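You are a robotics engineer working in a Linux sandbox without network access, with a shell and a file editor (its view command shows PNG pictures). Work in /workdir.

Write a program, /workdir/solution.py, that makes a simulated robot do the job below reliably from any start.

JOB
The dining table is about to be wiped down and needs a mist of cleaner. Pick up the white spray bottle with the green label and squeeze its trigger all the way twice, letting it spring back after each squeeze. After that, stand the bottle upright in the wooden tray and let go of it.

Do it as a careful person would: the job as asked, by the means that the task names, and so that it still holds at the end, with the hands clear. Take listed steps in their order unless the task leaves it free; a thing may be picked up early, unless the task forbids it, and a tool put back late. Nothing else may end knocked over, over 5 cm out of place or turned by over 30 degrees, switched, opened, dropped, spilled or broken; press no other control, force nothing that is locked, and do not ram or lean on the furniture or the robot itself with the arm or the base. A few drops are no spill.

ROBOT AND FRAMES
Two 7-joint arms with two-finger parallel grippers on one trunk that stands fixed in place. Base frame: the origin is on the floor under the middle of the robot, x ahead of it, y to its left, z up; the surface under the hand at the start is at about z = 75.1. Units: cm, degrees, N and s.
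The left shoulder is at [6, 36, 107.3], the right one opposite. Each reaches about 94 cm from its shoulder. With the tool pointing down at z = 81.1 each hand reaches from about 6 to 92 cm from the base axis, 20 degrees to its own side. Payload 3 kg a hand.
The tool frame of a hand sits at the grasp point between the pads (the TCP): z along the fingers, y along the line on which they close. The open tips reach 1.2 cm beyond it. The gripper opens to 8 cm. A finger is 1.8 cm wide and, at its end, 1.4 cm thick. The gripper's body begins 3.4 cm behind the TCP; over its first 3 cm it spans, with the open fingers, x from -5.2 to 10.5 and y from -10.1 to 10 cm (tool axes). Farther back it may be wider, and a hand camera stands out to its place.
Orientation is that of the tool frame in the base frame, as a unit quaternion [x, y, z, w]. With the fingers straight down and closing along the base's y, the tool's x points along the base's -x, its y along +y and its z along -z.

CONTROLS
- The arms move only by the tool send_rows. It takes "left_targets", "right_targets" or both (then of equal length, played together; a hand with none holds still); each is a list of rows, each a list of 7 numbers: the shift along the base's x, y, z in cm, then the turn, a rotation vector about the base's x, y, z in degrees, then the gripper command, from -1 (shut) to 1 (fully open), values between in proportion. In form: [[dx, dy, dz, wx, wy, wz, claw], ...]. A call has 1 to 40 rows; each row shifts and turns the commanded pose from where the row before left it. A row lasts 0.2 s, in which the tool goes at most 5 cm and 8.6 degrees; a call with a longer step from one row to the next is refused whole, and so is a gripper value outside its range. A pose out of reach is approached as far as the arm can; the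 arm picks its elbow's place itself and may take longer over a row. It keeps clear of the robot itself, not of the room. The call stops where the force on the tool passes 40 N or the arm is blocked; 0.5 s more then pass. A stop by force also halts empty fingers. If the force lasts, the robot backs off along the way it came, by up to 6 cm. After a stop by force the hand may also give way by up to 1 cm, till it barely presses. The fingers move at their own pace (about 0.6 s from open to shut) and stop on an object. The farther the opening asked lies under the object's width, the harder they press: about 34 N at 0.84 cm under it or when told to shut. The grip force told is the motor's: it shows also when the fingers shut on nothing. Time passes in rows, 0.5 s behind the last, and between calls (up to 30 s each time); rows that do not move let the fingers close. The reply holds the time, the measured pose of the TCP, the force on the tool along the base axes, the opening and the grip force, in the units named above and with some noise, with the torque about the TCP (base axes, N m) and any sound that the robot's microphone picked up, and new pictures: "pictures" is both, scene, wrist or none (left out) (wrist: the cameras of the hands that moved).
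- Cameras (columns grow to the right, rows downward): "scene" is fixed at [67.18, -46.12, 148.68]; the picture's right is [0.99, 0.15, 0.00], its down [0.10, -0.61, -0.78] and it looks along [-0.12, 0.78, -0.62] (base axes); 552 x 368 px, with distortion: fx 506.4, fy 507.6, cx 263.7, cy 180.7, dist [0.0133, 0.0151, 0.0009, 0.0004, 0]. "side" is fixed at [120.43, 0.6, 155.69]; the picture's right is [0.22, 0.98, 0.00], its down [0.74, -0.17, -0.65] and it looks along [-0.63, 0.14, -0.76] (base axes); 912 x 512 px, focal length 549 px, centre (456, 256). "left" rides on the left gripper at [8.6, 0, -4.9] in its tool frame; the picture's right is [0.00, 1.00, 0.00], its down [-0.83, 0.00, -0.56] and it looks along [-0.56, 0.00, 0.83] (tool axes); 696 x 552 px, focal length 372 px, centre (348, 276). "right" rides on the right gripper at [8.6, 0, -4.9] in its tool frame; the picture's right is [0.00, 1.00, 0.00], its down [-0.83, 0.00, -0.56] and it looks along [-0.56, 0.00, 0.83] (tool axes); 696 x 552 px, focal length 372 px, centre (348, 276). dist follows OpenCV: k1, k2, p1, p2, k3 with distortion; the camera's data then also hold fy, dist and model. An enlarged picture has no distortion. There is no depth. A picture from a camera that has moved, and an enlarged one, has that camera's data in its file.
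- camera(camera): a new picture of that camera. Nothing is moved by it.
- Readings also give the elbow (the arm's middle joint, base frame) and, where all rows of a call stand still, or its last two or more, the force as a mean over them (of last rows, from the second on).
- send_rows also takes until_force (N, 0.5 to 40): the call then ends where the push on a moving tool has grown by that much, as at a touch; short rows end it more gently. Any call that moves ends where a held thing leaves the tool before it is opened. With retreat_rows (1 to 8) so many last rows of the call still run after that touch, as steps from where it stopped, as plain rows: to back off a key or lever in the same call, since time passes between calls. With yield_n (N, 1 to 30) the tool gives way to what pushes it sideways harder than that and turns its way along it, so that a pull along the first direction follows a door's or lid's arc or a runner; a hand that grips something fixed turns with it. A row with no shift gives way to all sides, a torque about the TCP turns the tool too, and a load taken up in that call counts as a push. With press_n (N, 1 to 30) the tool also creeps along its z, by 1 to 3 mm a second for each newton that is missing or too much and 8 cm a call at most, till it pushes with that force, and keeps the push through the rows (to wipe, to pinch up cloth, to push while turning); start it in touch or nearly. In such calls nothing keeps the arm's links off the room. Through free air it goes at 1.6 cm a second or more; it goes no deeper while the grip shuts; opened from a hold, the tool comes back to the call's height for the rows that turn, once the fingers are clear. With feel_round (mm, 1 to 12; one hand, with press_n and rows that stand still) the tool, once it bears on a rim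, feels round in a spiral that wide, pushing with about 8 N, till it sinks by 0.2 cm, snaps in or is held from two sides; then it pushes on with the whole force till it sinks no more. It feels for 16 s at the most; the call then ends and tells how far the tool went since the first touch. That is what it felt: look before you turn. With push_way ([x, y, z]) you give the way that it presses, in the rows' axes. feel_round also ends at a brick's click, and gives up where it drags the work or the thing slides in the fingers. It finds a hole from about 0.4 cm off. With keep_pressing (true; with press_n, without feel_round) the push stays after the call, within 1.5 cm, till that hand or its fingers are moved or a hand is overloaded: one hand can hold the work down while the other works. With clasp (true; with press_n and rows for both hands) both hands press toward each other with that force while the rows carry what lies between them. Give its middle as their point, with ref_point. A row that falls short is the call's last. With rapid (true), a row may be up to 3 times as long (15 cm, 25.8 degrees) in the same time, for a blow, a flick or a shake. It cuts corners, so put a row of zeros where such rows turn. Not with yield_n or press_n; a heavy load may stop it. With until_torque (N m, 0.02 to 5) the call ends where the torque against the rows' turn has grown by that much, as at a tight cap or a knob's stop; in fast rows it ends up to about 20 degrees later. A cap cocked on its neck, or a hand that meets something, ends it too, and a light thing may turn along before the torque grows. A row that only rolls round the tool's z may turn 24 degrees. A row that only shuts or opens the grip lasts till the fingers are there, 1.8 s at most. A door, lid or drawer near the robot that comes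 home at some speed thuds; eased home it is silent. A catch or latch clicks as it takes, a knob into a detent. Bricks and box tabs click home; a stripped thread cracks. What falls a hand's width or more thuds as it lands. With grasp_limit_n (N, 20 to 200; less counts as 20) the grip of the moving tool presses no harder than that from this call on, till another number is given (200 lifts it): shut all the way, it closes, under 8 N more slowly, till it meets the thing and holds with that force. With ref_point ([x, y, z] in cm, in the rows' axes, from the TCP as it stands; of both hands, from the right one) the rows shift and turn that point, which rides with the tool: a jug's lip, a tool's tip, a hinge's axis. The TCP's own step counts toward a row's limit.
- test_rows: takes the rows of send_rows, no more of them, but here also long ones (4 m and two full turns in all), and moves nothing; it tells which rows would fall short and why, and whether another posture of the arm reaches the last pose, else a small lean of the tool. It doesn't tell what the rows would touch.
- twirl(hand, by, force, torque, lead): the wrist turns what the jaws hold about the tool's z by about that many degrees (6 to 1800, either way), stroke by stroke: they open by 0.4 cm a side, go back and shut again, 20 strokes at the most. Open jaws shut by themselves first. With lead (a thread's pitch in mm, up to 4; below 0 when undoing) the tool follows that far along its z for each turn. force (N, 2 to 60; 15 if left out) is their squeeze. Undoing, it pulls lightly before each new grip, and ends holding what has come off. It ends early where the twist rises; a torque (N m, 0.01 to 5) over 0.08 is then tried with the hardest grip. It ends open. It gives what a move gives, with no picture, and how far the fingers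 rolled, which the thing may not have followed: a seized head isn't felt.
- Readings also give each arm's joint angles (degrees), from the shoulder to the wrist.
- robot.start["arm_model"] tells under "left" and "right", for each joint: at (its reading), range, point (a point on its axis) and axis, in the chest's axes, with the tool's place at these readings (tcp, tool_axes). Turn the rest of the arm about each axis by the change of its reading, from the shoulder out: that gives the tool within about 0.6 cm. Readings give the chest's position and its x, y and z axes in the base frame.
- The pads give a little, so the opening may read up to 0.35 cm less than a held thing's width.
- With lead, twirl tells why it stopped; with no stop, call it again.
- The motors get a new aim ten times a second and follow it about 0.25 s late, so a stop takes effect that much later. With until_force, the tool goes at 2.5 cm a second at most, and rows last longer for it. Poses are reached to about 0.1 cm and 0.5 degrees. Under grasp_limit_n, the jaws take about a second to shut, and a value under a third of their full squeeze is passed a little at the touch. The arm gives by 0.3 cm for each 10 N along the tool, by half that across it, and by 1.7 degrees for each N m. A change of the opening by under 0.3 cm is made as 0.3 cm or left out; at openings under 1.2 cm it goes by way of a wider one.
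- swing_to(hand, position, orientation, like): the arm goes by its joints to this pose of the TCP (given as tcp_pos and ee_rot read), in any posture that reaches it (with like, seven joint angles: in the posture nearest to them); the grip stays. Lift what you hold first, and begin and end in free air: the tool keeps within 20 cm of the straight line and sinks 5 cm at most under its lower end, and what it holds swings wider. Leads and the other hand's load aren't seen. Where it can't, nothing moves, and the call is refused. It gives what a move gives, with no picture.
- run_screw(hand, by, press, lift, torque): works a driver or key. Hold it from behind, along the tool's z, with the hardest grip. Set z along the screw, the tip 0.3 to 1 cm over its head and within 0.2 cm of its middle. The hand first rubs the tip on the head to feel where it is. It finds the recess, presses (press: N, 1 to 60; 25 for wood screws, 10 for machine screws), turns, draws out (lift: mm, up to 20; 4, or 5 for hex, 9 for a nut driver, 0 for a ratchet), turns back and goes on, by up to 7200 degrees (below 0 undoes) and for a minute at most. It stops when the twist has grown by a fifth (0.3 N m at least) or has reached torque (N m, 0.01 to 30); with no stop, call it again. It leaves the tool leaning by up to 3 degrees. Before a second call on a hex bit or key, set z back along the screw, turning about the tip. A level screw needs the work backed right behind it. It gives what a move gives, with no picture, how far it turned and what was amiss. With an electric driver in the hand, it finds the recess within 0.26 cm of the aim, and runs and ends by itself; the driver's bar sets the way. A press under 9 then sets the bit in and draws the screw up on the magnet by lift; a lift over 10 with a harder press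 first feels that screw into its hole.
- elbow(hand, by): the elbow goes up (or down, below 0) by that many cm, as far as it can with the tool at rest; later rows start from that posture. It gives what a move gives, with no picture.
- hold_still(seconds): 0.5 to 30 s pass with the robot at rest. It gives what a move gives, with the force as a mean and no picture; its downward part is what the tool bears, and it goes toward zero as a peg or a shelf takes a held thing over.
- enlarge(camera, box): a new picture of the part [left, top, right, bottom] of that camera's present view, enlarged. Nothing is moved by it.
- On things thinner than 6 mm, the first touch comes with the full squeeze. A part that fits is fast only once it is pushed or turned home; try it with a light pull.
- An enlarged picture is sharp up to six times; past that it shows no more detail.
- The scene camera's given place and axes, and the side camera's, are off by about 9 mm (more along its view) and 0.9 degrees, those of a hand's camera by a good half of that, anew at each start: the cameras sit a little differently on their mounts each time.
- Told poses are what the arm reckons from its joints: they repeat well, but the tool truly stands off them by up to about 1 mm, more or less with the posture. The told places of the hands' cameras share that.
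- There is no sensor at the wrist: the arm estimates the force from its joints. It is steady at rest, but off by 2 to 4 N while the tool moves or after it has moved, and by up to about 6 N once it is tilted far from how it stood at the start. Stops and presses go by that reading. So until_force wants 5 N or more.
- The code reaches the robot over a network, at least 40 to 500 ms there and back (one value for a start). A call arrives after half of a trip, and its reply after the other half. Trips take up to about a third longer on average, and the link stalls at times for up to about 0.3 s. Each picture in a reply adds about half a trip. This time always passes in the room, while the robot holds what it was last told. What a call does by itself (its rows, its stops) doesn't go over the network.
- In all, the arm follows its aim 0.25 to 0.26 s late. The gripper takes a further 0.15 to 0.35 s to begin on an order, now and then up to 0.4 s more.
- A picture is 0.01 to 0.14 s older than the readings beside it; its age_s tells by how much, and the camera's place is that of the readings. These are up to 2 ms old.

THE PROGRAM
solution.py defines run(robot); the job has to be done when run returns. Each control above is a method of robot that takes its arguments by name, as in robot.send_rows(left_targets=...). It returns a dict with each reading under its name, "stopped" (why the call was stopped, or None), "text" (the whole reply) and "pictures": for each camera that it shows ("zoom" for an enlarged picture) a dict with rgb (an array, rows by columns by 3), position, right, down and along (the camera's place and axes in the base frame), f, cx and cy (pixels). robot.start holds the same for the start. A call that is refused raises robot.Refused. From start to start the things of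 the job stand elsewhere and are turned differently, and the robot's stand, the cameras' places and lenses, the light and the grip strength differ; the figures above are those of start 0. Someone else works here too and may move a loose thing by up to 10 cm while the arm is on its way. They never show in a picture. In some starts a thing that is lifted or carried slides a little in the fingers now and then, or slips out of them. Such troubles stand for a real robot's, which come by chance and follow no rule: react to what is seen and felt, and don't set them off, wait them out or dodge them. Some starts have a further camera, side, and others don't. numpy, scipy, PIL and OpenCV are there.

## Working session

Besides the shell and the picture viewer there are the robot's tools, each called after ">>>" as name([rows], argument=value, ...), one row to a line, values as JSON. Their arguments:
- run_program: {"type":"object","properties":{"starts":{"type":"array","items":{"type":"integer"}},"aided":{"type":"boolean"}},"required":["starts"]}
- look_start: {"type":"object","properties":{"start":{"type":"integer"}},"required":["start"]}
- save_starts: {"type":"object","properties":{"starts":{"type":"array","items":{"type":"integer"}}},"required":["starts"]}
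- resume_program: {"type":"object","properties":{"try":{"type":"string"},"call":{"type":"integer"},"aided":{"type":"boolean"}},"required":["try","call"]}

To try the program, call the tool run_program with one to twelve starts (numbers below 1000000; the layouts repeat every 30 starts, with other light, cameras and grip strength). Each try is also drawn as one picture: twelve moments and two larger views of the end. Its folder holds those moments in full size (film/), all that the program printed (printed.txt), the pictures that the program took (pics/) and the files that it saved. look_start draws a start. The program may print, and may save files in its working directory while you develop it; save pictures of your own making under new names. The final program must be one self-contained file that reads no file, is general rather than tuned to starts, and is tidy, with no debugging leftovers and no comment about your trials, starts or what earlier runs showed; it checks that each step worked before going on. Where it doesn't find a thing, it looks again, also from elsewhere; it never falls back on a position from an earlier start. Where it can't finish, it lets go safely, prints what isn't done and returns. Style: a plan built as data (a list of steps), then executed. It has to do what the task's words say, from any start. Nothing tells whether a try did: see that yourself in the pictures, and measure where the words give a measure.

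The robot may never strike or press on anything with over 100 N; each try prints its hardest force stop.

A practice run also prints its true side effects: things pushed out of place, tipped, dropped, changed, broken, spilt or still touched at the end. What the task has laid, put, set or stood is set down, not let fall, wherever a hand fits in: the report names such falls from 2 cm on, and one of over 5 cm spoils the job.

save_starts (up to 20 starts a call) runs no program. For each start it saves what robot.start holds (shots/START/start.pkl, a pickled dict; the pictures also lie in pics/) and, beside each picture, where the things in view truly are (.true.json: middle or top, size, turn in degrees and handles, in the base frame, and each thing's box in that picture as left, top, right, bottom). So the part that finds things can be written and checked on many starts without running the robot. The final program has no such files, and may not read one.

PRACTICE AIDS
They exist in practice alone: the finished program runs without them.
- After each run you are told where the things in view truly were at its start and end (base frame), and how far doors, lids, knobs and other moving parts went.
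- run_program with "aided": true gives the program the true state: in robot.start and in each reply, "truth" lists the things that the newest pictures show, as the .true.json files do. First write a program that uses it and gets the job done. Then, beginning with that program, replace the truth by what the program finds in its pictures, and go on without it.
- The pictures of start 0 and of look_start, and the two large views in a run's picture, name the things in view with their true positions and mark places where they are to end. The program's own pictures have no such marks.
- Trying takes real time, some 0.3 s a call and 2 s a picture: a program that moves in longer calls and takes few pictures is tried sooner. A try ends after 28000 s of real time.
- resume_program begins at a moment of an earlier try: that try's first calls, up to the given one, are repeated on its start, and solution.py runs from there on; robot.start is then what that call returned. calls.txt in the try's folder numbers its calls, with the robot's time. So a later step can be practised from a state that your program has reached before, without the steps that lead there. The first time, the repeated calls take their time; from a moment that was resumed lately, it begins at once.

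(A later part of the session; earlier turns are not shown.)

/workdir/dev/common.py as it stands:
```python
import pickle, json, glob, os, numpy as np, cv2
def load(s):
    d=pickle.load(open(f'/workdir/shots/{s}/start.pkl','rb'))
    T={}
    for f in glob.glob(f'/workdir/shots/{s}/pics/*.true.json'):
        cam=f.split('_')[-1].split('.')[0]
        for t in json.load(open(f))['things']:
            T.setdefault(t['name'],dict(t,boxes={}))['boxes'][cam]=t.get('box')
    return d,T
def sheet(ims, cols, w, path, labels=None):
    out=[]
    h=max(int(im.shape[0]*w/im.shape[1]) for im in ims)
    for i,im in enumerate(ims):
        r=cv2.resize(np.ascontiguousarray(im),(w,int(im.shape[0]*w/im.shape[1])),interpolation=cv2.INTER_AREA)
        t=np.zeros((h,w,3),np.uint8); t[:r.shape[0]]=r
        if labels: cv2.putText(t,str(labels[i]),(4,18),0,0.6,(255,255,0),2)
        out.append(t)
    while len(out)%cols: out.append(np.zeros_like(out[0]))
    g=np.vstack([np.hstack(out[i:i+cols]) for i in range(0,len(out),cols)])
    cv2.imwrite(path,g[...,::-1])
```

View /tmp/side.png

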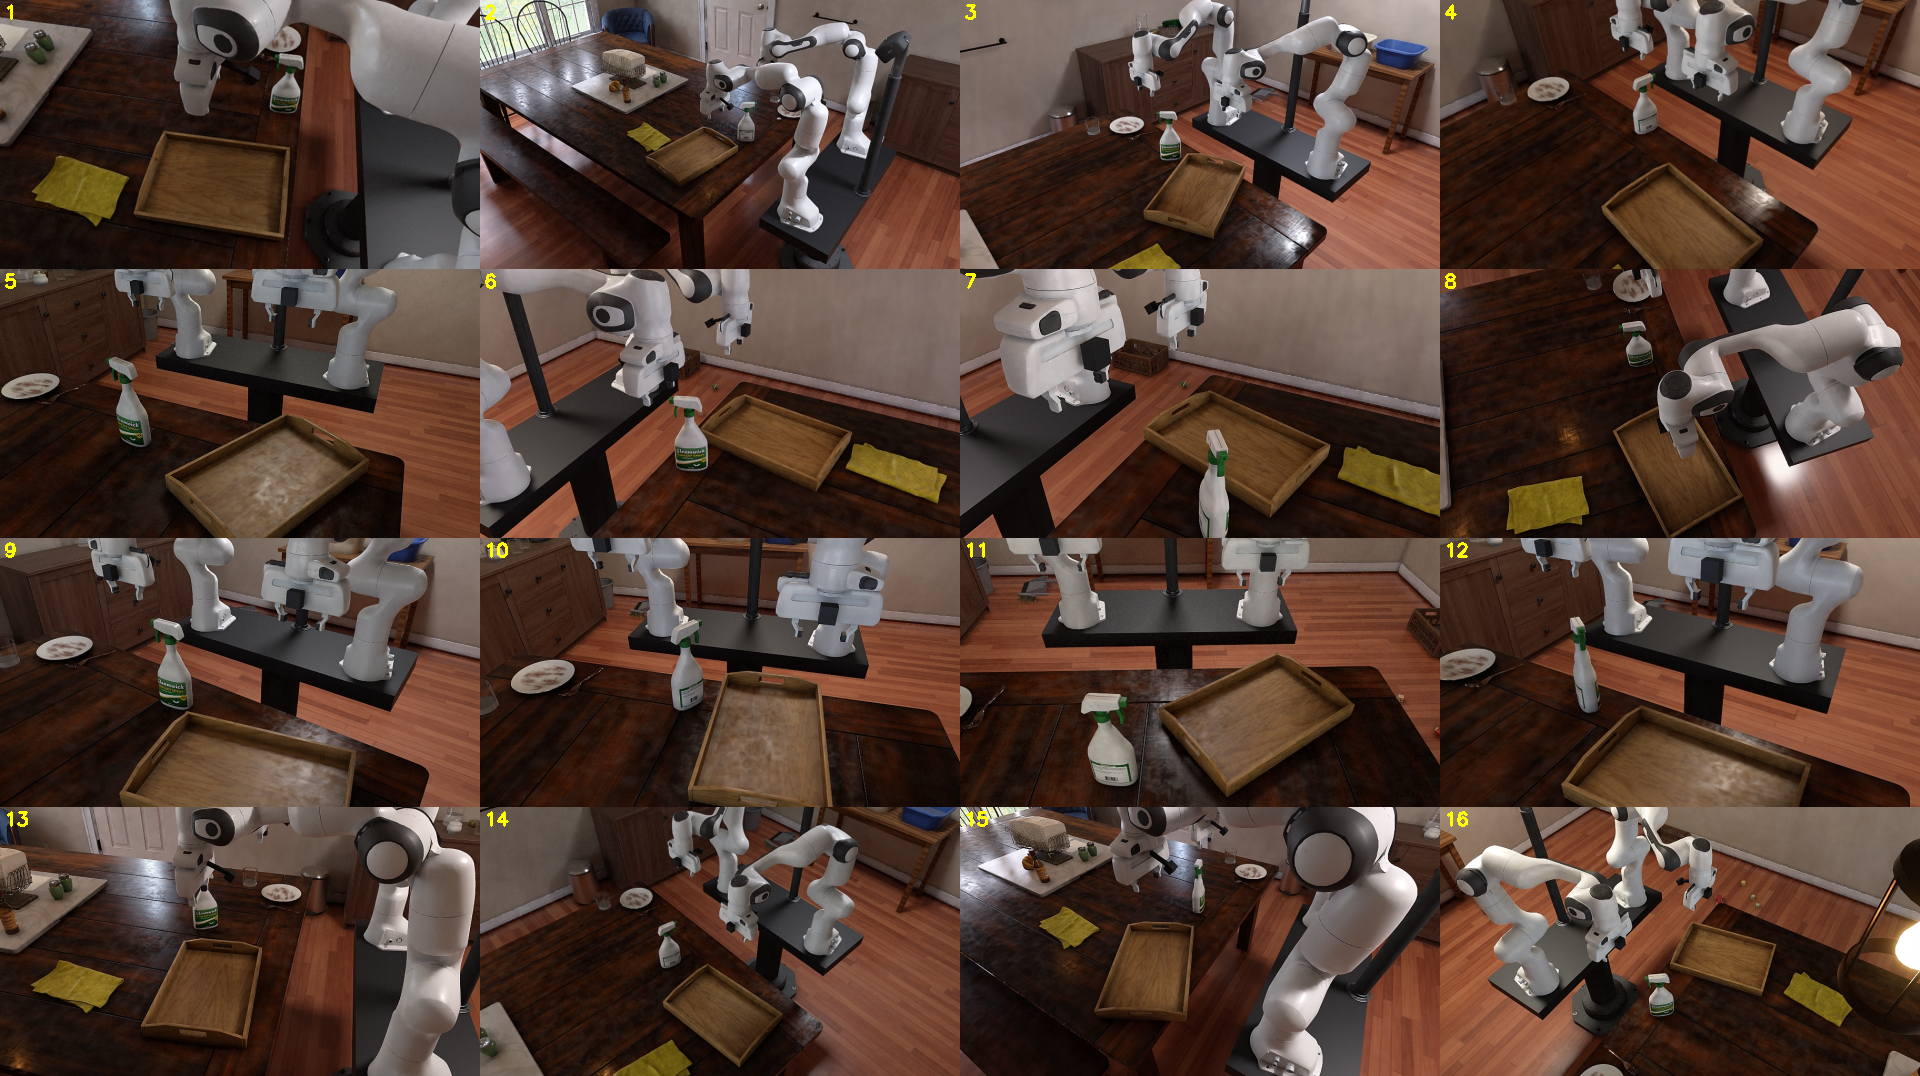

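View /tmp/scene.png

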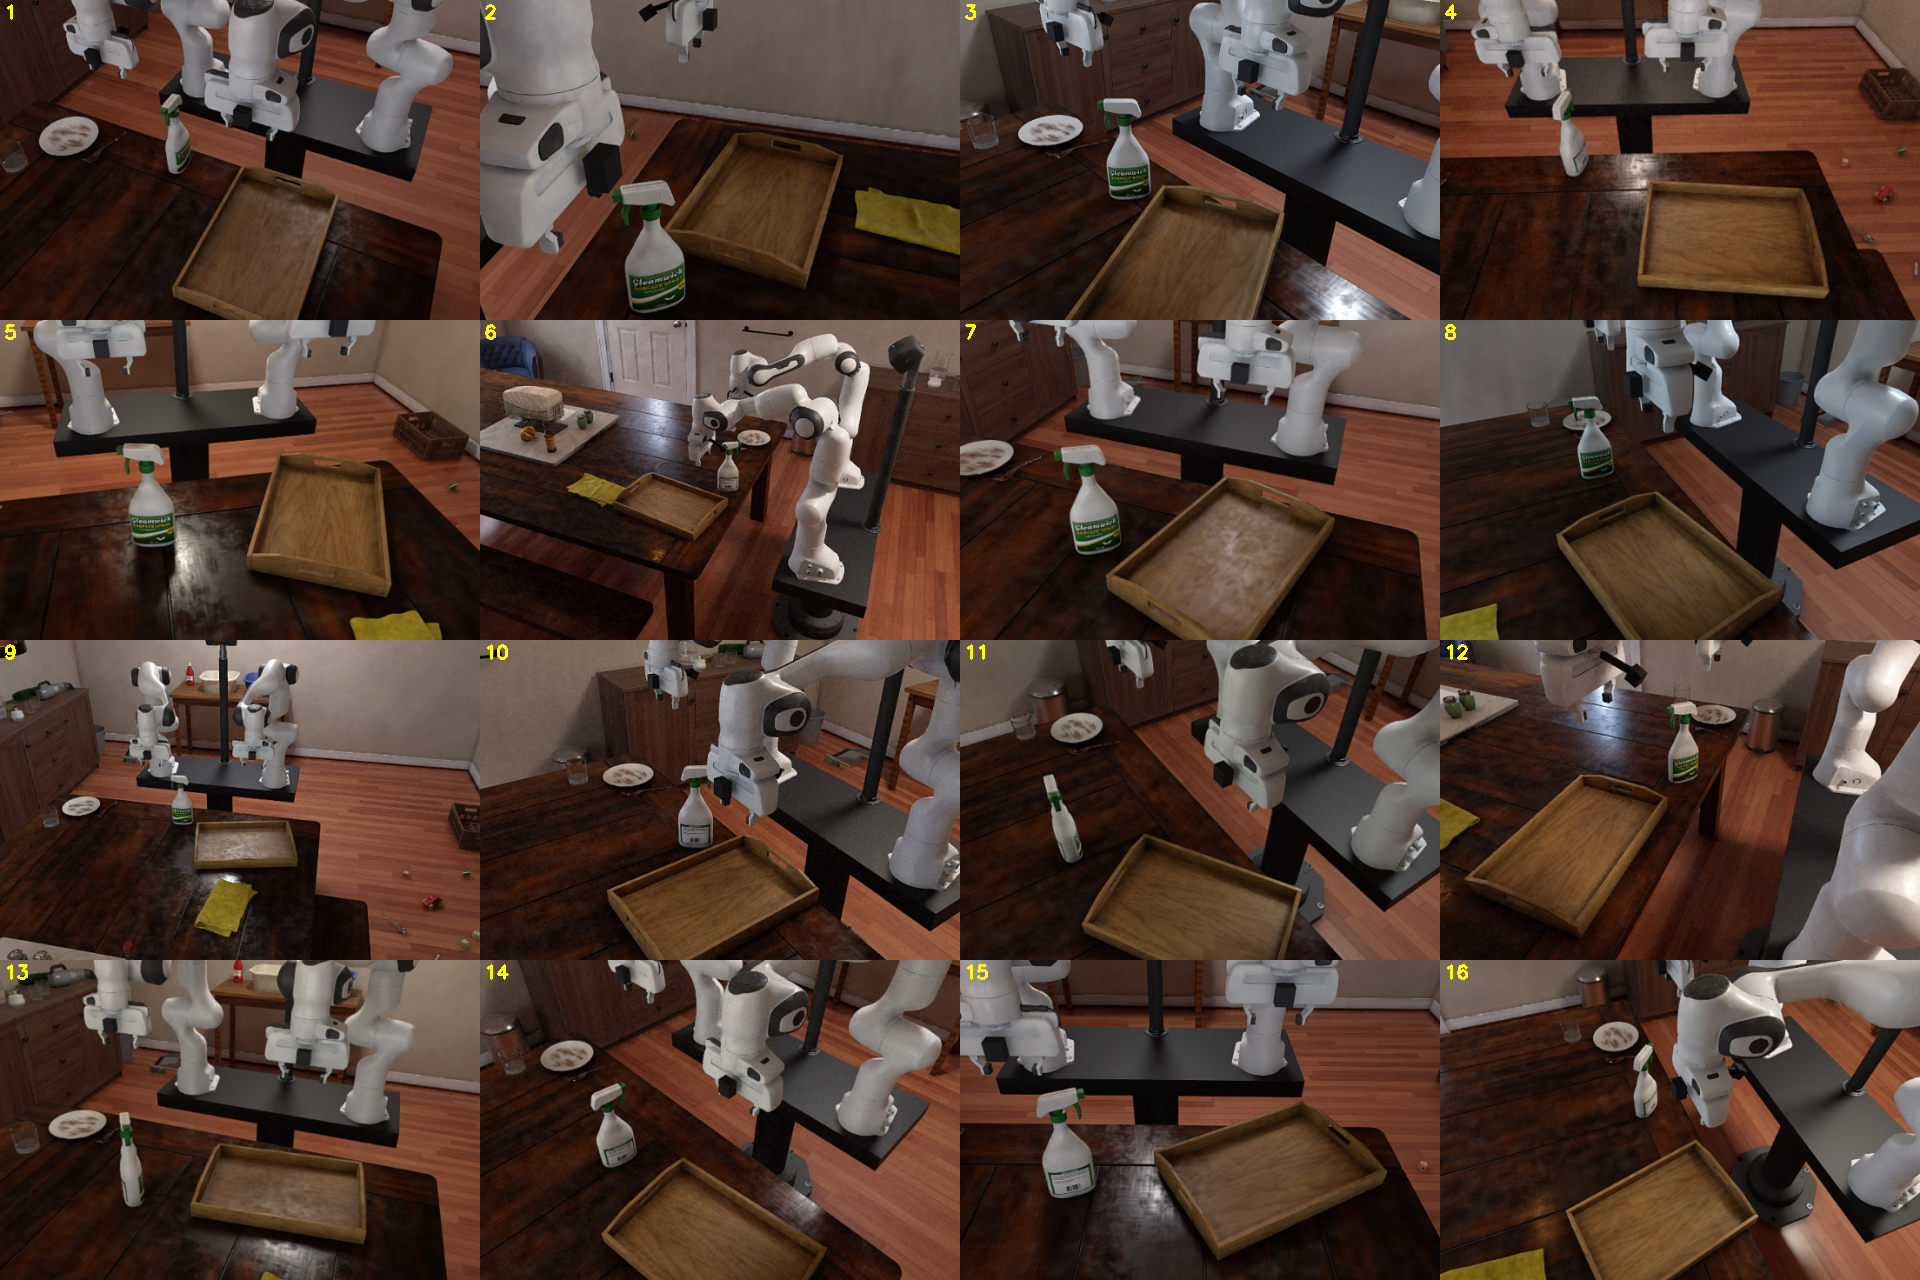

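View /tmp/right.png

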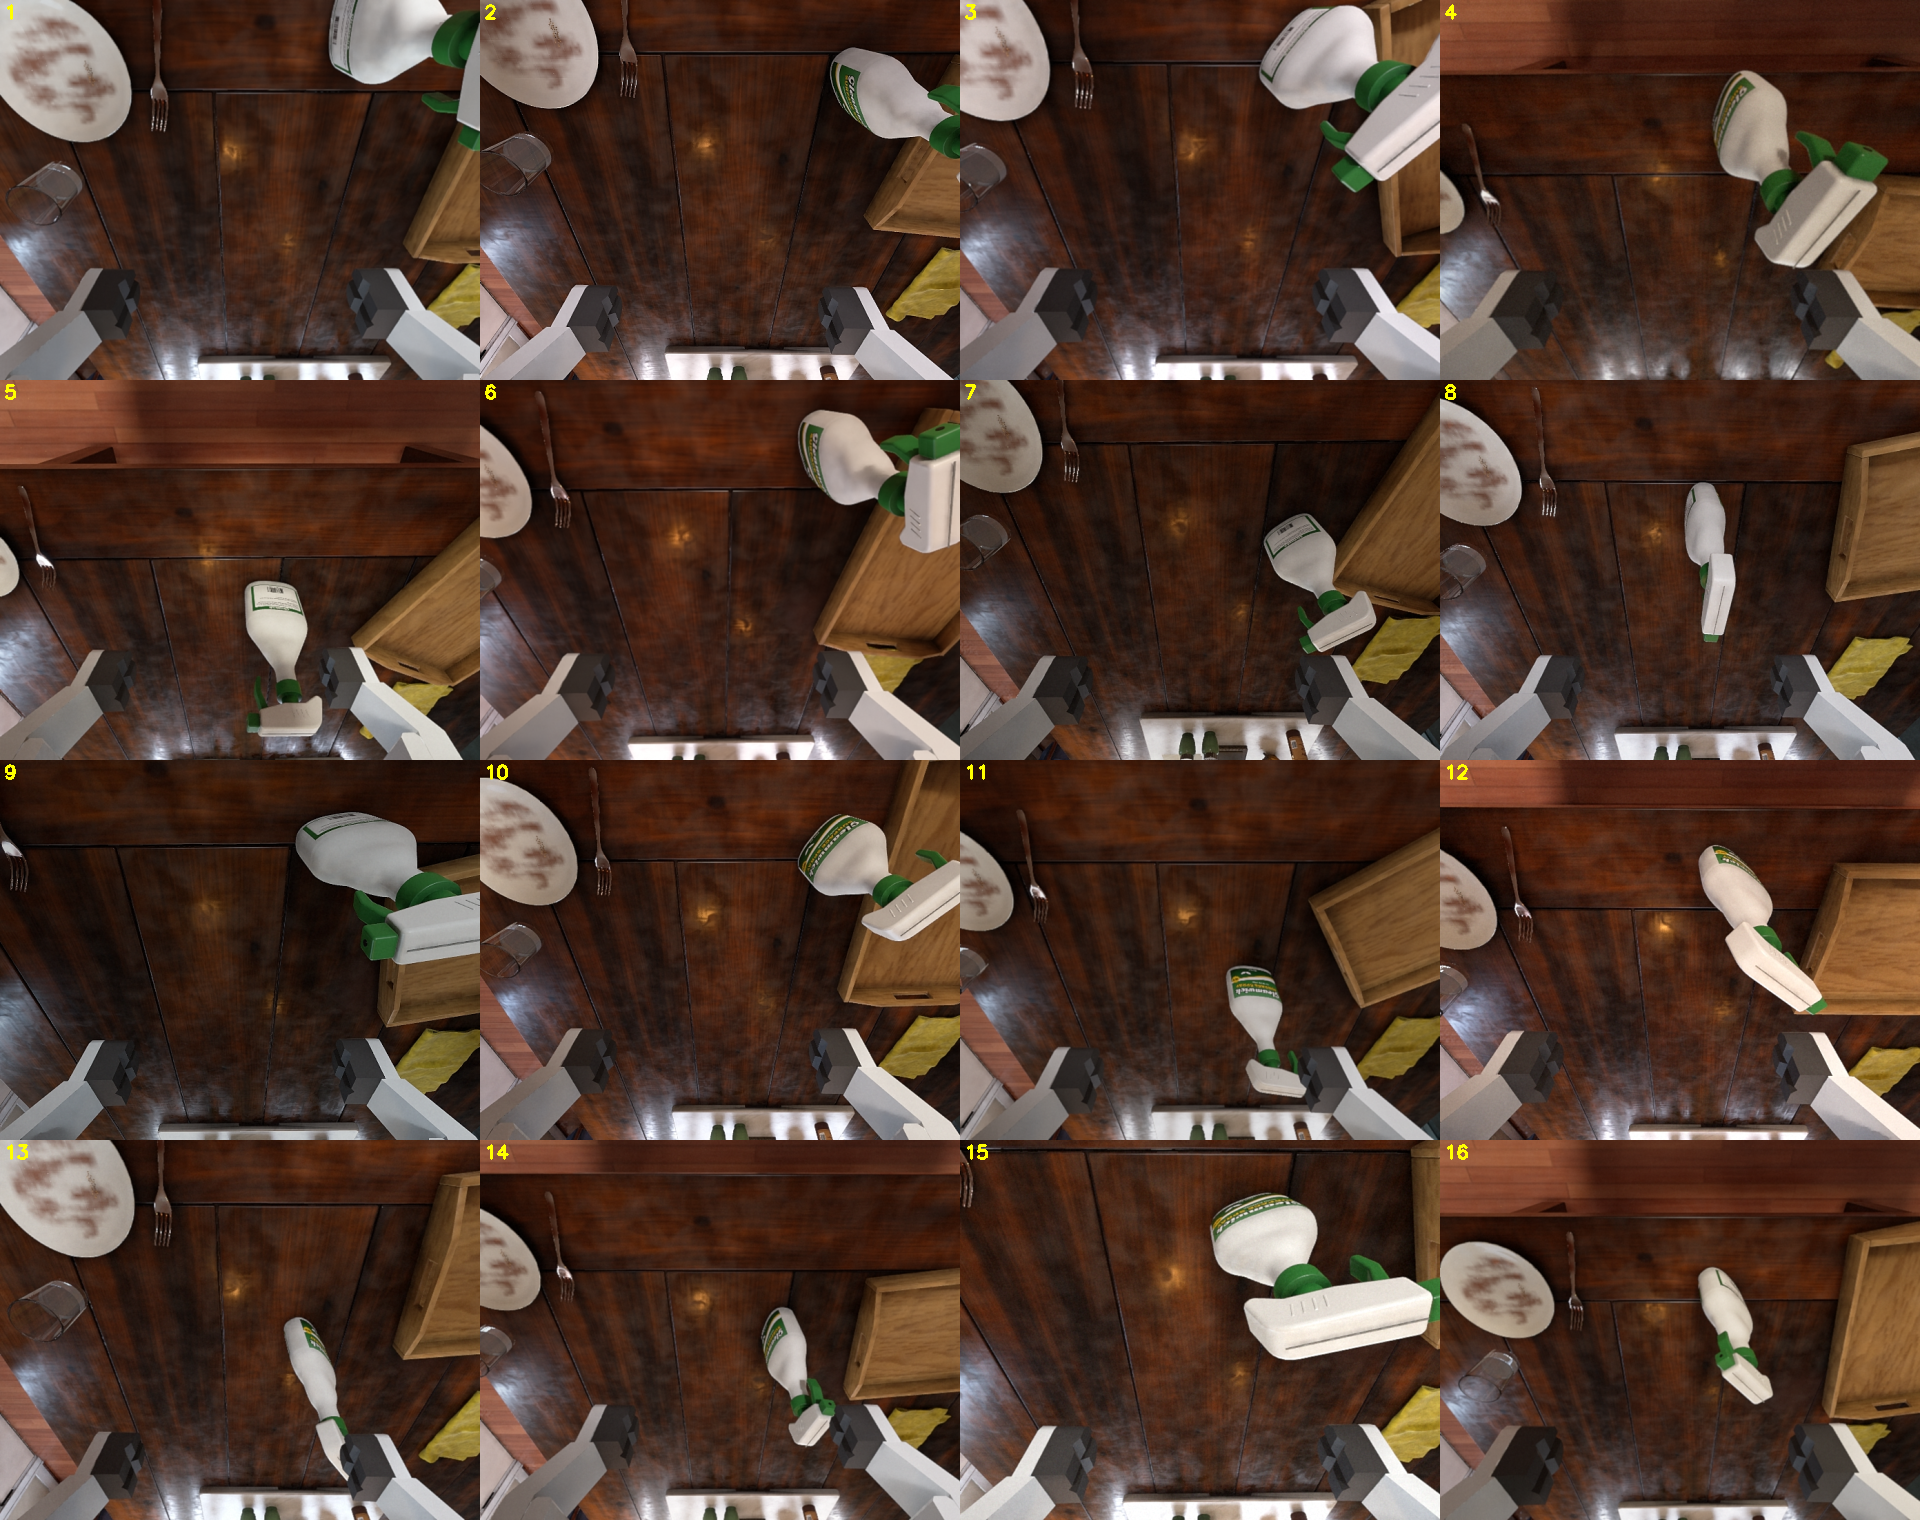

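```bash
cd /workdir; cat > solution.py <<'E'
import numpy as np, pickle
from scipy.spatial.transform import Rotation as Rot
CAMP=np.array([8.6,0,-4.9]); CAMR=np.array([[0,1,0],[-0.8262,0,-0.5634],[-0.5634,0,0.8262]]).T
def unit(v): v=np.asarray(v,float); return v/np.linalg.norm(v)
def proj(p,X):
    d=np.asarray(X)-p['position']; z=d@p['along']
    return np.array([p['cx']+p['f']*(d@p['right'])/z,p['cy']+p['f']*(d@p['down'])/z]),z
def lookpose(eye,at,flip):
    a=unit(np.subtract(at,eye)); r=unit(np.cross(a,[0,0,1]))*flip; d=np.cross(a,r)
    R=np.array([r,d,a]).T@CAMR.T
    return np.array(eye)-R@CAMP,Rot.from_matrix(R).as_quat()
def zoom(robot,cam,p,X,rad):
    (u,v),z=proj(p,X); r=rad*p['f']/z; h,w=p['rgb'].shape[:2]
    return robot.enlarge(camera=cam,box=[int(max(0,u-r*w/h)),int(max(0,v-r)),int(min(w,u+r*w/h)),int(min(h,v+r))])['pictures']['zoom']
def run(robot):
    s=robot.start; out=[]
    print(s['truth'])
    B=np.array([74.0,-17.5,75.1])
    for cam in ('scene','side'):
        out.append(zoom(robot,cam,s['pictures'][cam],B+[0,0,22],7))
    r=robot.send_rows(left_targets=[[0,2,1,0,0,0,1]]*5); print(r['text']); print(r.keys())
    a=np.radians(82+90); n=np.array([np.cos(a),np.sin(a),0])
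    for eye,at in [(B+n*30+[0,0,23],B+[0,0,20]),(B+n*5+[0,0,55],B+[0,0,20])]:
      for flip in (-1,1):
        p,q=lookpose(eye,at,flip)
        try:
            r=robot.swing_to(hand='right',position=p.tolist(),orientation=q.tolist()); print(r['text'])
        except robot.Refused as e:
            print('refused',e); continue
        pic=robot.camera(camera='right')['pictures']['right']; out.append(pic)
        out.append(zoom(robot,'right',pic,B+[0,0,23],6))
        out.append(zoom(robot,'scene',s['pictures']['scene'],p,14))
        out.append(zoom(robot,'side',s['pictures']['side'],p,14))
        break
    pickle.dump(out,open('pics.pkl','wb'))
E
```

```text
(no output)
```

>>> run_program(starts=[5], aided=true)

```text
start 5: the program ran to its end; ended at 11 s after 14 calls; force stops 0; side effects: none; picture: runs/003_start5/film.png
truly, at the start (base frame, cm): spray bottle middle [74.0, -17.5, 88.6], turned 82.0 degrees; spray bottle trigger middle [73.4, -21.1, 97.6], turned to -0.0 degrees (shut 0.0, open 20.0); wooden tray middle [74.2, 26.7, 78.2], turned 154.0 degrees
truly, at the end (base frame, cm): spray bottle middle [74.0, -17.5, 88.6], turned 82.0 degrees; spray bottle trigger middle [73.4, -21.1, 97.6], turned to -0.0 degrees (shut 0.0, open 20.0); wooden tray middle [74.2, 26.7, 78.2], turned 154.0 degrees
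truly, parts that move: spray bottle trigger turns from 0 (shut) to 20 (open) degrees: -0 at the start, -0 to -0 on the way, -0 at the end
1, -0.001]
left_force: [-0.5, -0.8, 0.4]
left_ft_torque: [0.19, -0.13, -0.02]
left_finger_gap: 8.0
left_grip_force: 0.0
left_joint angles: [0.5, 1.8, -1.1, 95.0, 0.1, 83.3, -0.6]
left_elbow: [15.2, 36.1, 138.6]
right_tcp_pos: [50.22, -24.49, 110.51]
right_ee_rot: [0.0, 1.0, 0.0, 0.0]
right_force: [0.0, -0.1, -0.2]
right_ft_torque: [0.0, -0.03, -0.05]
right_finger_gap: 8.0
right_grip_force: 0.0
right_joint angles: [5.9, -17.3, 8.0, 132.0, 2.6, 65.1, 12.5]
right_elbow: [4.29, -35.0, 139.89]
left joints allow a turn about the tool's z of: [200.0, -110.0]
chest position: [0.01, -0.0, 107.3]
chest axes: [[1.0, 0.0, -0.0001], [0.0, 1.0, 0.0], [0.0001, 0.0, 1.0]]
dict_keys(['stopped', 'text', 'clock', 'left_tcp_pos', 'left_ee_rot', 'left_force', 'left_ft_torque', 'left_finger_gap', 'left_grip_force', 'left_joint angles', 'left_elbow', 'right_tcp_pos', 'right_ee_rot', 'right_force', 'right_ft_torque', 'right_finger_gap', 'right_grip_force', 'right_joint angles', 'right_elbow', "left joints allow a turn about the tool's z of", 'chest position', 'chest axes', 'truth', 'pictures'])
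clock: 4.7
left_tcp_pos: [63.1, 36.42, 121.61]
left_ee_rot: [0.0, 1.0, 0.0, 0.0]
left_force: [0.6, -1.7, 0.4]
left_ft_torque: [0.15, 0.16, -0.01]
left_finger_gap: 8.0
left_grip_force: 0.2
left_joint angles: [0.6, 1.8, -1.0, 95.0, 0.0, 83.3, -0.5]
left_elbow: [15.2, 36.1, 138.6]
right_tcp_pos: [53.5, -14.57, 101.52]
right_ee_rot: [0.063, 0.904, -0.029, 0.422]
right_force: [0.3, 0.4, -3.0]
right_ft_torque: [0.08, 0.09, 0.01]
right_finger_gap: 8.0
right_grip_force: 0.0
right_joint angles: [-51.9, -35.6, 78.6, 153.4, -17.8, -6.2, 63.7]
right_elbow: [1.8, -17.6, 133.9]
chest position: [-0.0, -0.01, 107.3]
chest axes: [[1.0, 0.0, 0.0], [0.0, 1.0, 0.0001], [0.0, -0.0001, 1.0]]
refused it found no way there; nothing moved
clock: 10.7
left_tcp_pos: [63.07, 36.42, 121.6]
left_ee_rot: [0.0, 1.0, 0.0, 0.0]
left_force: [-0.5, -1.5, -1.3]
left_ft_torque: [0.17, 0.01, -0.19]
left_finger_gap: 8.0
left_grip_force: 0.0
left_joint angles: [0.6, 1.7, -1.0, 95.0, 0.0, 83.3, -0.5]
left_elbow: [15.2, 36.1, 138.6]
right_tcp_pos: [66.09, -16.42, 120.65]
right_ee_rot: [0.931, -0.063, 0.359, 0.026]
right_force: [-1.3, 1.7, -3.3]
right_ft_torque: [0.03, -0.3, -0.08]
right_finger_gap: 8.0
right_grip_force: 0.0
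right_joint angles: [19.3, -5.0, 0.9, 117.7, -34.8, 33.6, -128.5]
right_elbow: [11.12, -34.09, 139.49]
chest position: [-0.0, -0.01, 107.3]
chest axes: [[1.0, 0.0, 0.0], [0.0, 1.0, 0.0001], [0.0, -0.0001, 1.0]]
```

```bash
cd /workdir; ls runs/003_start5 runs/003_start5/pics; cat runs/003_start5/calls.txt; head -c 1200 runs/003_start5/printed.txt; cd dev; python3 -c "
from common import *
P=pickle.load(open('../runs/003_start5/pics.pkl','rb'))
print([(p['rgb'].shape,p['f']) for p in P])
sheet([p['rgb'] for p in P],4,480,'/tmp/a.png',list(range(len(P))))
"
```

```text
runs/003_start5:
calls.txt
film
film.png
pics
pics.pkl
printed.txt
solution.py

runs/003_start5/pics:
000_left.json
000_left.png
000_right.json
000_right.png
000_scene.json
000_scene.png
000_side.json
000_side.png
001_zoom.json
001_zoom.png
002_zoom.json
002_zoom.png
005_right.json
005_right.png
006_zoom.json
006_zoom.png
007_zoom.json
007_zoom.png
009_zoom.json
009_zoom.png
013_right.json
013_right.png
014_zoom.json
014_zoom.png
015_zoom.json
015_zoom.png
016_zoom.json
016_zoom.png
1 0.1 s enlarge
2 0.2 s enlarge
3 1.9 s send_rows
4 4.7 s swing_to
5 4.8 s camera
6 4.9 s enlarge
7 5.1 s enlarge
8 5.2 s enlarge
9 10.7 s swing_to
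10 10.8 s camera
11 10.9 s enlarge
12 11.1 s enlarge
13 11.2 s enlarge
[{'name': 'spray bottle', 'centre': [74.0, -17.5, 88.6], 'size': [11.1, 5.8, 27.0], 'yaw': 82.0, 'tilt': 0, 'foot_top_z': [75.1, 102.1]}, {'name': 'spray bottle trigger', 'centre': [73.4, -21.1, 97.6], 'handles': [[73.3, -21.8, 97.1]], 'moves': 'turns', 'axis': [0.99, -0.14, 0.0], 'pivot': [73.5, -20.7, 99.9], 'now': -0.0, 'shut_open': [0.0, 20.0]}, {'name': 'wooden tray', 'centre': [74.2, 26.7, 78.2], 'size': [46.0, 31.0, 6.2], 'yaw': 154.0, 'tilt': 0, 'foot_top_z': [75.1, 81.3], 'handles': [[94.3, 16.7, 80.7], [54.1, 36.6, 80.7]]}]
clock: 1.9
left_tcp_pos: [63.09, 36.46, 121.61]
left_ee_rot: [0.001, 1.0, -0.001, -0.001]
left_force: [-0.5, -0.8, 0.4]
left_ft_torque: [0.19, -0.13, -0.02]
left_finger_gap: 8.0
left_grip_force: 0.0
left_joint angles: [0.5, 1.8, -1.1, 95.0, 0.1, 83.3, -0.6]
left_elbow: [15.2, 36.1, 138.6]
right_tcp_pos: [50.22, -24.49, 110.51]
right_ee_rot: [0.0, 1.0, 0.0, 0.0]
right_force: [0.0, -0.1, -0.2]
right_ft_torque: [0.0, -0.03, -0.05]
right_finger_gap: 8.0
right_grip_force: 0.0
right_joint angles: [5.9, -17.3, 8.0, 132.0, 2.6, 65.1, 12.5]
right_elbow: [4.29, -35.0, 139.89]
left joints allow a turn about the tool's z of: [200.0, -110.0]
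chest position: [0.01, [((372, 552, 3), 2286.0), ((512, 912, 3), 3795.6), ((552, 696, 3), 372.3), ((552, 696, 3), 1370.1), ((372, 552, 3), 1345.4), ((512, 912, 3), 2131.1), ((552, 696, 3), 372.3), ((552, 696, 3), 1489.2), ((372, 552, 3), 1069.7), ((512, 912, 3), 1776.9)]
```

View /tmp/a.png

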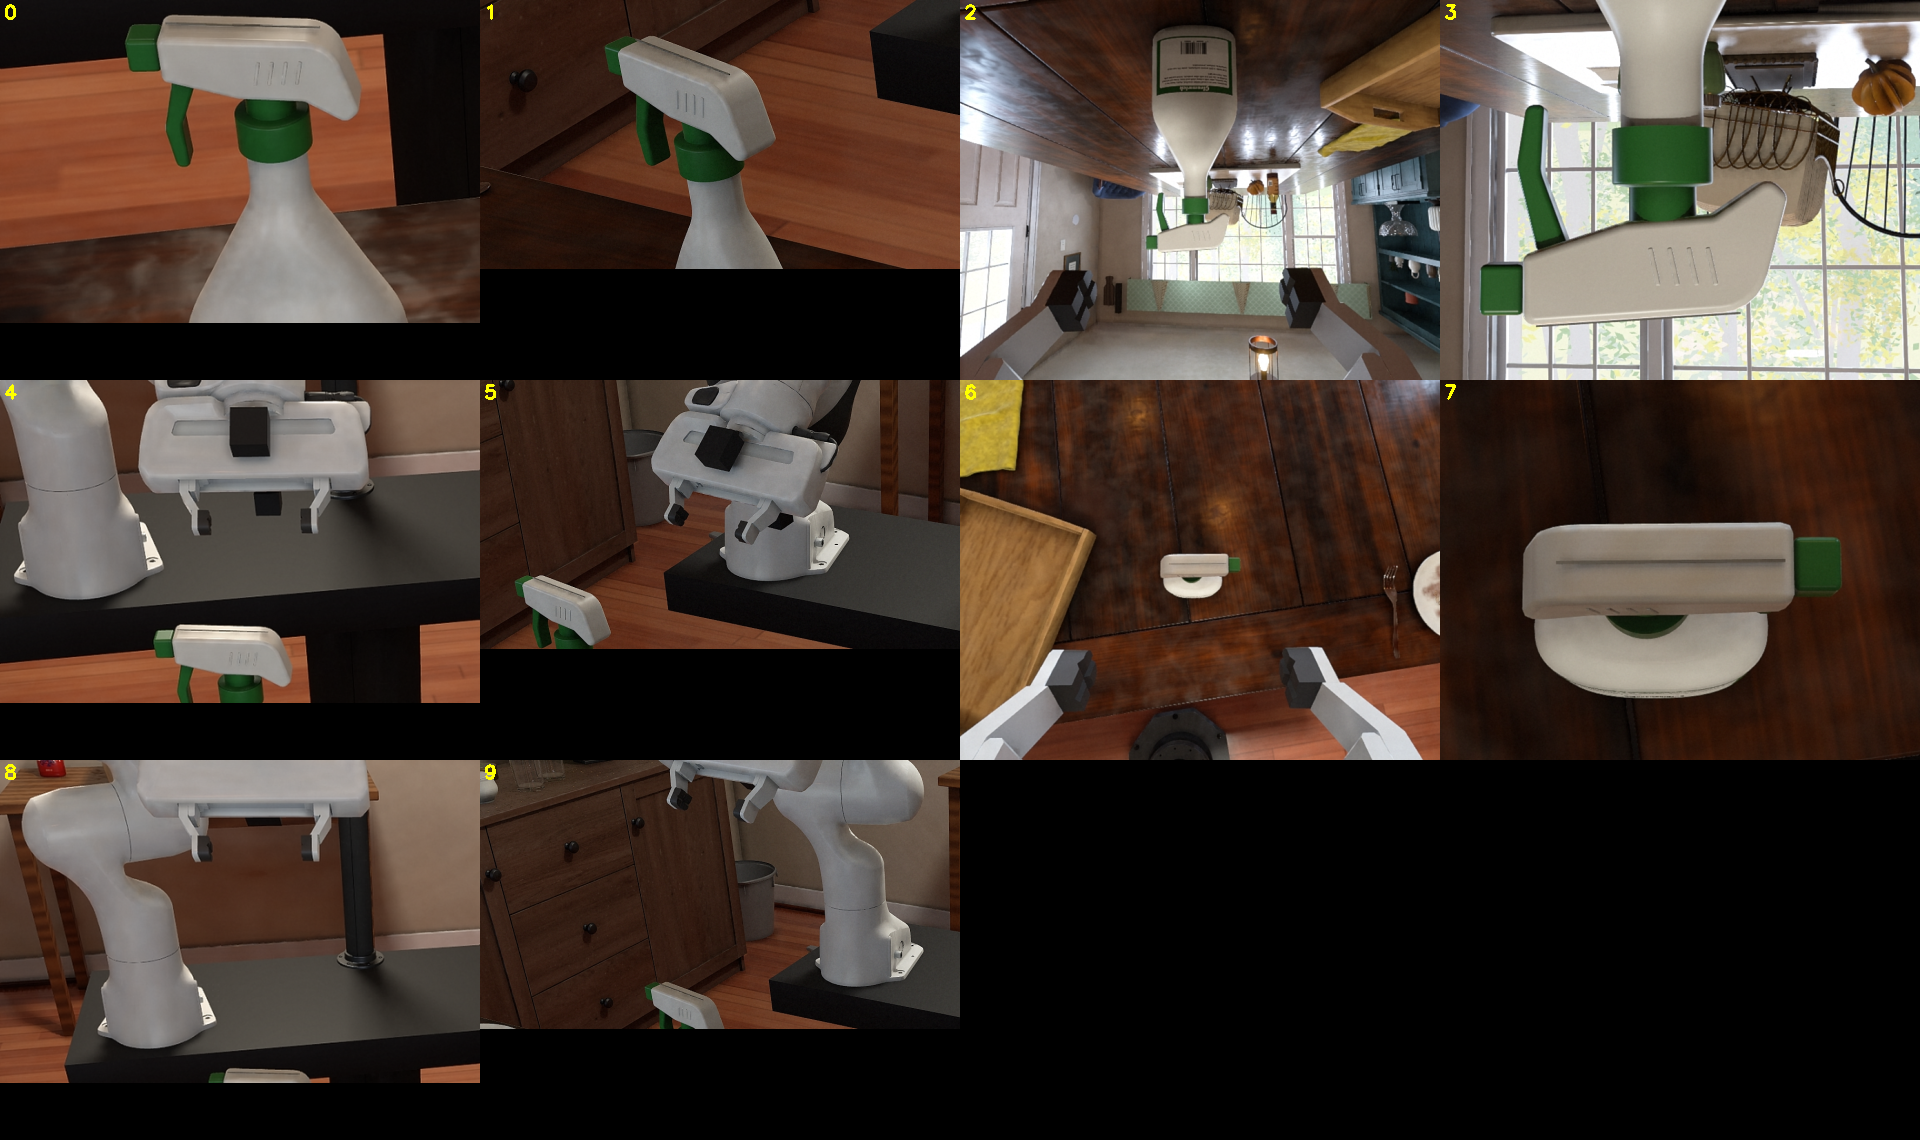

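```bash
cd /workdir/dev; cat >> common.py <<'E'
def proj(p,X):
    d=np.asarray(X,float)-p['position']; z=d@p['along']
    x=(d@p['right'])/z; y=(d@p['down'])/z
    if p.get('dist') is not None:
        k1,k2,p1,p2,k3=p['dist']; r=x*x+y*y; g=1+r*(k1+r*(k2+r*k3))
        x,y=x*g+2*p1*x*y+p2*(r+2*x*x), y*g+p1*(r+2*y*y)+2*p2*x*y
    return np.stack([p['cx']+p['f']*x,p['cy']+p.get('fy',p['f'])*y],-1)
def rectify(p,O,ex,ey,xr,yr,s,grid=True):
    xs=np.arange(xr[0],xr[1],1/s); ys=np.arange(yr[1],yr[0],-1/s)
    X=np.asarray(O)+xs[None,:,None]*np.asarray(ex)+ys[:,None,None]*np.asarray(ey)
    uv=proj(p,X).astype(np.float32)-0.5
    im=cv2.remap(np.ascontiguousarray(p['rgb']),uv[...,0],uv[...,1],cv2.INTER_CUBIC)
    if grid:
        o=im.copy()
        for x in range(int(np.ceil(xr[0])),int(xr[1])+1):
            u=int(round((x-xr[0])*s)); cv2.line(o,(u,0),(u,im.shape[0]),(255,0,255),1); 
        for y in range(int(np.ceil(yr[0])),int(yr[1])+1):
            v=int(round((yr[1]-y)*s)); cv2.line(o,(0,v),(im.shape[1],v),(255,0,255),1)
        im=cv2.addWeighted(im,0.6,o,0.4,0)
        for x in range(int(np.ceil(xr[0])),int(xr[1])+1): cv2.putText(im,str(x),(int((x-xr[0])*s)+2,12),0,0.4,(0,200,255),1)
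        for y in range(int(np.ceil(yr[0])),int(yr[1])+1): cv2.putText(im,str(y),(2,int((yr[1]-y)*s)-2),0,0.4,(0,200,255),1)
    return im
E
python3 -c "
from common import *
P=pickle.load(open('../runs/003_start5/pics.pkl','rb'))
B=np.array([74.0,-17.5,75.1]); a=np.radians(82+180); f=np.array([np.cos(a),np.sin(a),0]); z=np.array([0,0,1.]); l=np.cross(z,f)
A=rectify(P[3],B,f,z,(-7,7),(15,29),50)
C=rectify(P[2],B,f,z,(-7,7),(-0.5,27.5),25)
D=rectify(P[7],B+z*26.7,f,l,(-7,7),(-3.5,3.5),50)
E=rectify(P[0],B,f,z,(-7,7),(15,29),25)
E=np.hstack([E,rectify(P[1],B,f,z,(-7,7),(15,29),25)])
cv2.imwrite('/tmp/a.png',np.hstack([A,C,np.vstack([D,E])])[...,::-1])
"
```

```text
(no output)
```

View /tmp/a.png

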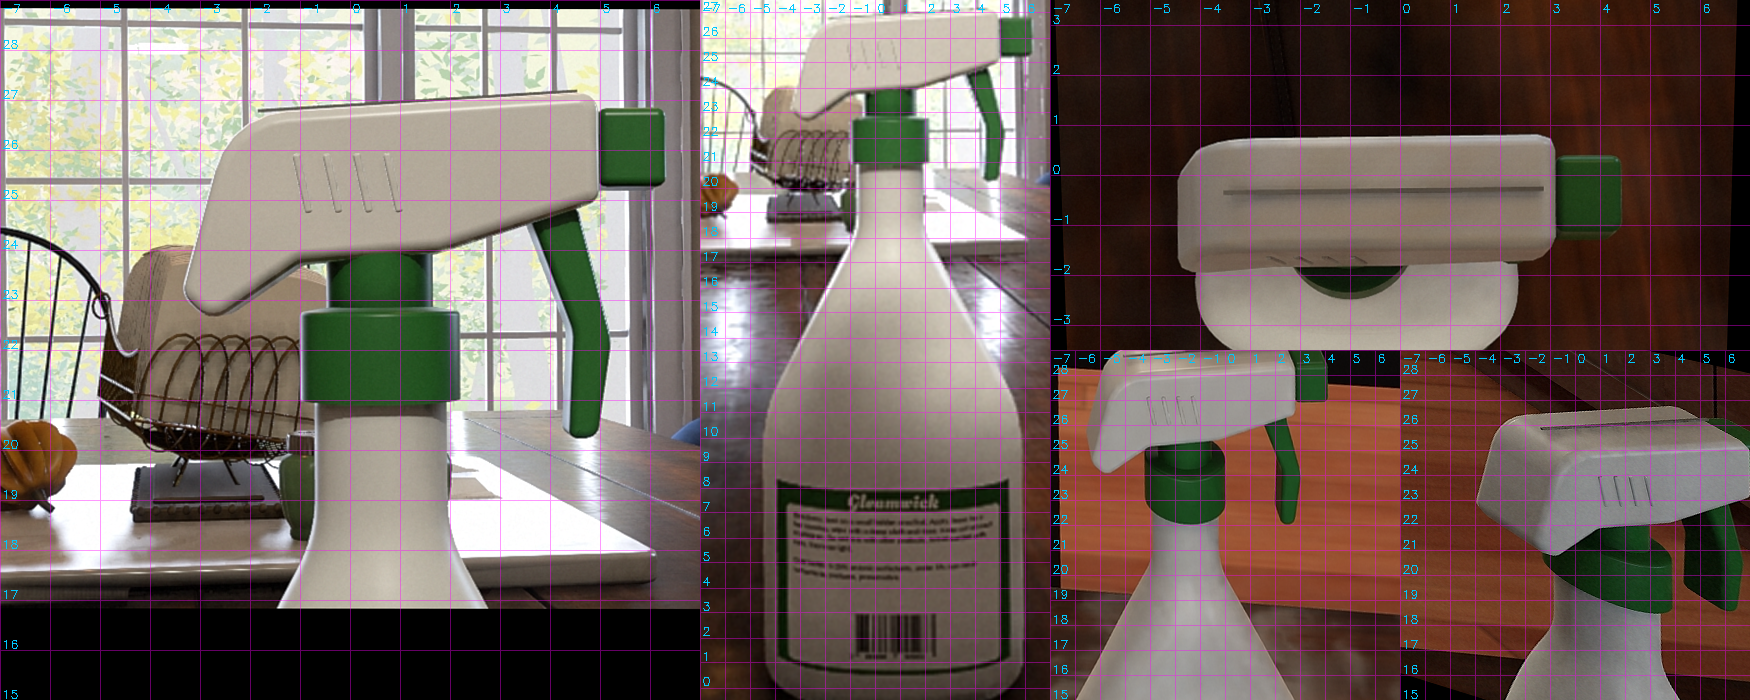

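```bash
cd /workdir; cat > solution.py <<'E'
import numpy as np, pickle
from scipy.spatial.transform import Rotation as Rot
UP=np.array([0,0,1.])
def unit(v): v=np.asarray(v,float); return v/np.linalg.norm(v)
def rz(a): return Rot.from_euler('z',a,degrees=True).as_matrix()
def ry(a): return Rot.from_euler('y',a,degrees=True).as_matrix()
DOWN=np.diag([-1.,1,-1])
def tool(yaw,lean=0): return rz(yaw)@ry(-lean)@DOWN
class Bot:
    def __init__(s,robot): s.r=robot; s.last=robot.start; s.claw={'left':1,'right':1}; s.pics=[]
    def pose(s,h): return np.array(s.last[h+'_tcp_pos']),Rot.from_quat(s.last[h+'_ee_rot']).as_matrix()
    def rows(s,h,way,step=4,turn=7):
        p,R=s.pose(h); rows=[]
        for p1,R1 in way:
            d=np.asarray(p1)-p; w=Rot.from_matrix(R1@R.T).as_rotvec(degrees=True)
            n=max(1,int(np.ceil(max(np.linalg.norm(d)/step,np.linalg.norm(w)/turn))))
            rows+=[[*(d/n),*(w/n),s.claw[h]]]*n; p,R=np.asarray(p1),R1
        return [[float(v) for v in r] for r in rows]
    def send(s,h,rows,**k):
        for i in range(0,len(rows),40):
            s.last=s.r.send_rows(**{h+'_targets':rows[i:i+40]},**k)
            if s.last['stopped']: print('STOP',s.last['stopped']); break
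        L=s.last
        print(L['clock'],h,L[h+'_tcp_pos'],'F',L['left_force'],L['right_force'],'gap',L['left_finger_gap'],L['right_finger_gap'],L[h+'_grip_force'],L[h+'_joint angles'])
    def move(s,h,way,step=4,turn=7,**k): s.send(h,s.rows(h,way,step,turn),**k)
    def grip(s,h,w,**k): s.claw[h]=w/4-1; s.send(h,[[0]*6+[s.claw[h]]],**k)
    def pic(s,c,tag):
        r=s.r.camera(camera=c); p=r['pictures'][c]; s.pics.append(dict(p,tag=tag,truth=r.get('truth')))
        print(tag,[(t['centre'],t.get('yaw'),t.get('tilt'),t.get('now')) for t in r['truth'] if 'spray' in t['name']]); return r
def run(robot):
    b=Bot(robot); T={t['name']:t for t in robot.start['truth']}
    B=np.array(T['spray bottle']['centre'])-13.5*UP; yaw=(T['spray bottle']['yaw']+360)%360-180
    tr=np.array(T['wooden tray']['centre']); tr[2]=76.3
    b.move('right',[(b.pose('right')[0]+8*UP,tool(0)),([48,-40,118],tool(60,30))])
    S=np.array([55,0,75.1+8])
    way=[(b.pose('left')[0]+5*UP,tool(0)),(B+35*UP,tool(yaw)),(B+25.2*UP,tool(yaw)),(S+25.2*UP,tool(0)),(tr+35*UP,tool(0)),(tr+35*UP+[20,0,0],tool(0))]
    r=robot.test_rows(left_targets=b.rows('left',way,400,400)); print({k:v for k,v in r.items() if k!='truth'})
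    r=robot.test_rows(left_targets=b.rows('left',way[:-1],400,400)); print({k:v for k,v in r.items() if k!='truth'})
    b.move('left',way[:2]); r=b.pic('left','hover'); print(r.keys(), r['text'])
    b.move('left',way[2:3],2); b.pic('left','at')
    b.grip('left',0)
    b.move('left',[(B+33.2*UP,tool(yaw))],1.5); b.pic('left','lifted')
    b.move('left',way[3:4],2.5); 
    print(robot.hold_still(seconds=1)['left_force'])
    P=S+[1.5,-0.2,21.2]
    b.move('right',[(P+[0,-16,0],tool(90,90))]); b.pic('right','side16')
    b.move('right',[(P+[0,-6,0],tool(90,90))]); b.pic('right','side6')
    print(robot.test_rows(right_targets=b.rows('right',[(P,tool(90,90))],1))['text'])
    b.move('right',[(P,tool(90,90))],1,until_force=6); b.pic('right','side0'); b.pic('side','s');b.pic('scene','s')
    for w in (6.5,6.0,5.5,5.0,4.5,4.0,7.0):
        b.grip('right',w); b.pic('right',f'w{w}')
    b.grip('right',8)
    b.move('right',[(P+[0,-16,0],tool(90,90))])
    b.move('left',[(tr+33*UP,tool(0))],2.5)
    b.move('left',[(tr+24.5*UP,tool(0))],0.5,until_force=6); print(b.last['text'])
    b.grip('left',8)
    b.move('left',[(tr+35*UP,tool(0))],2.5); b.pic('left','end')
    pickle.dump(b.pics,open('pics.pkl','wb'))
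E
```

```text
(no output)
```

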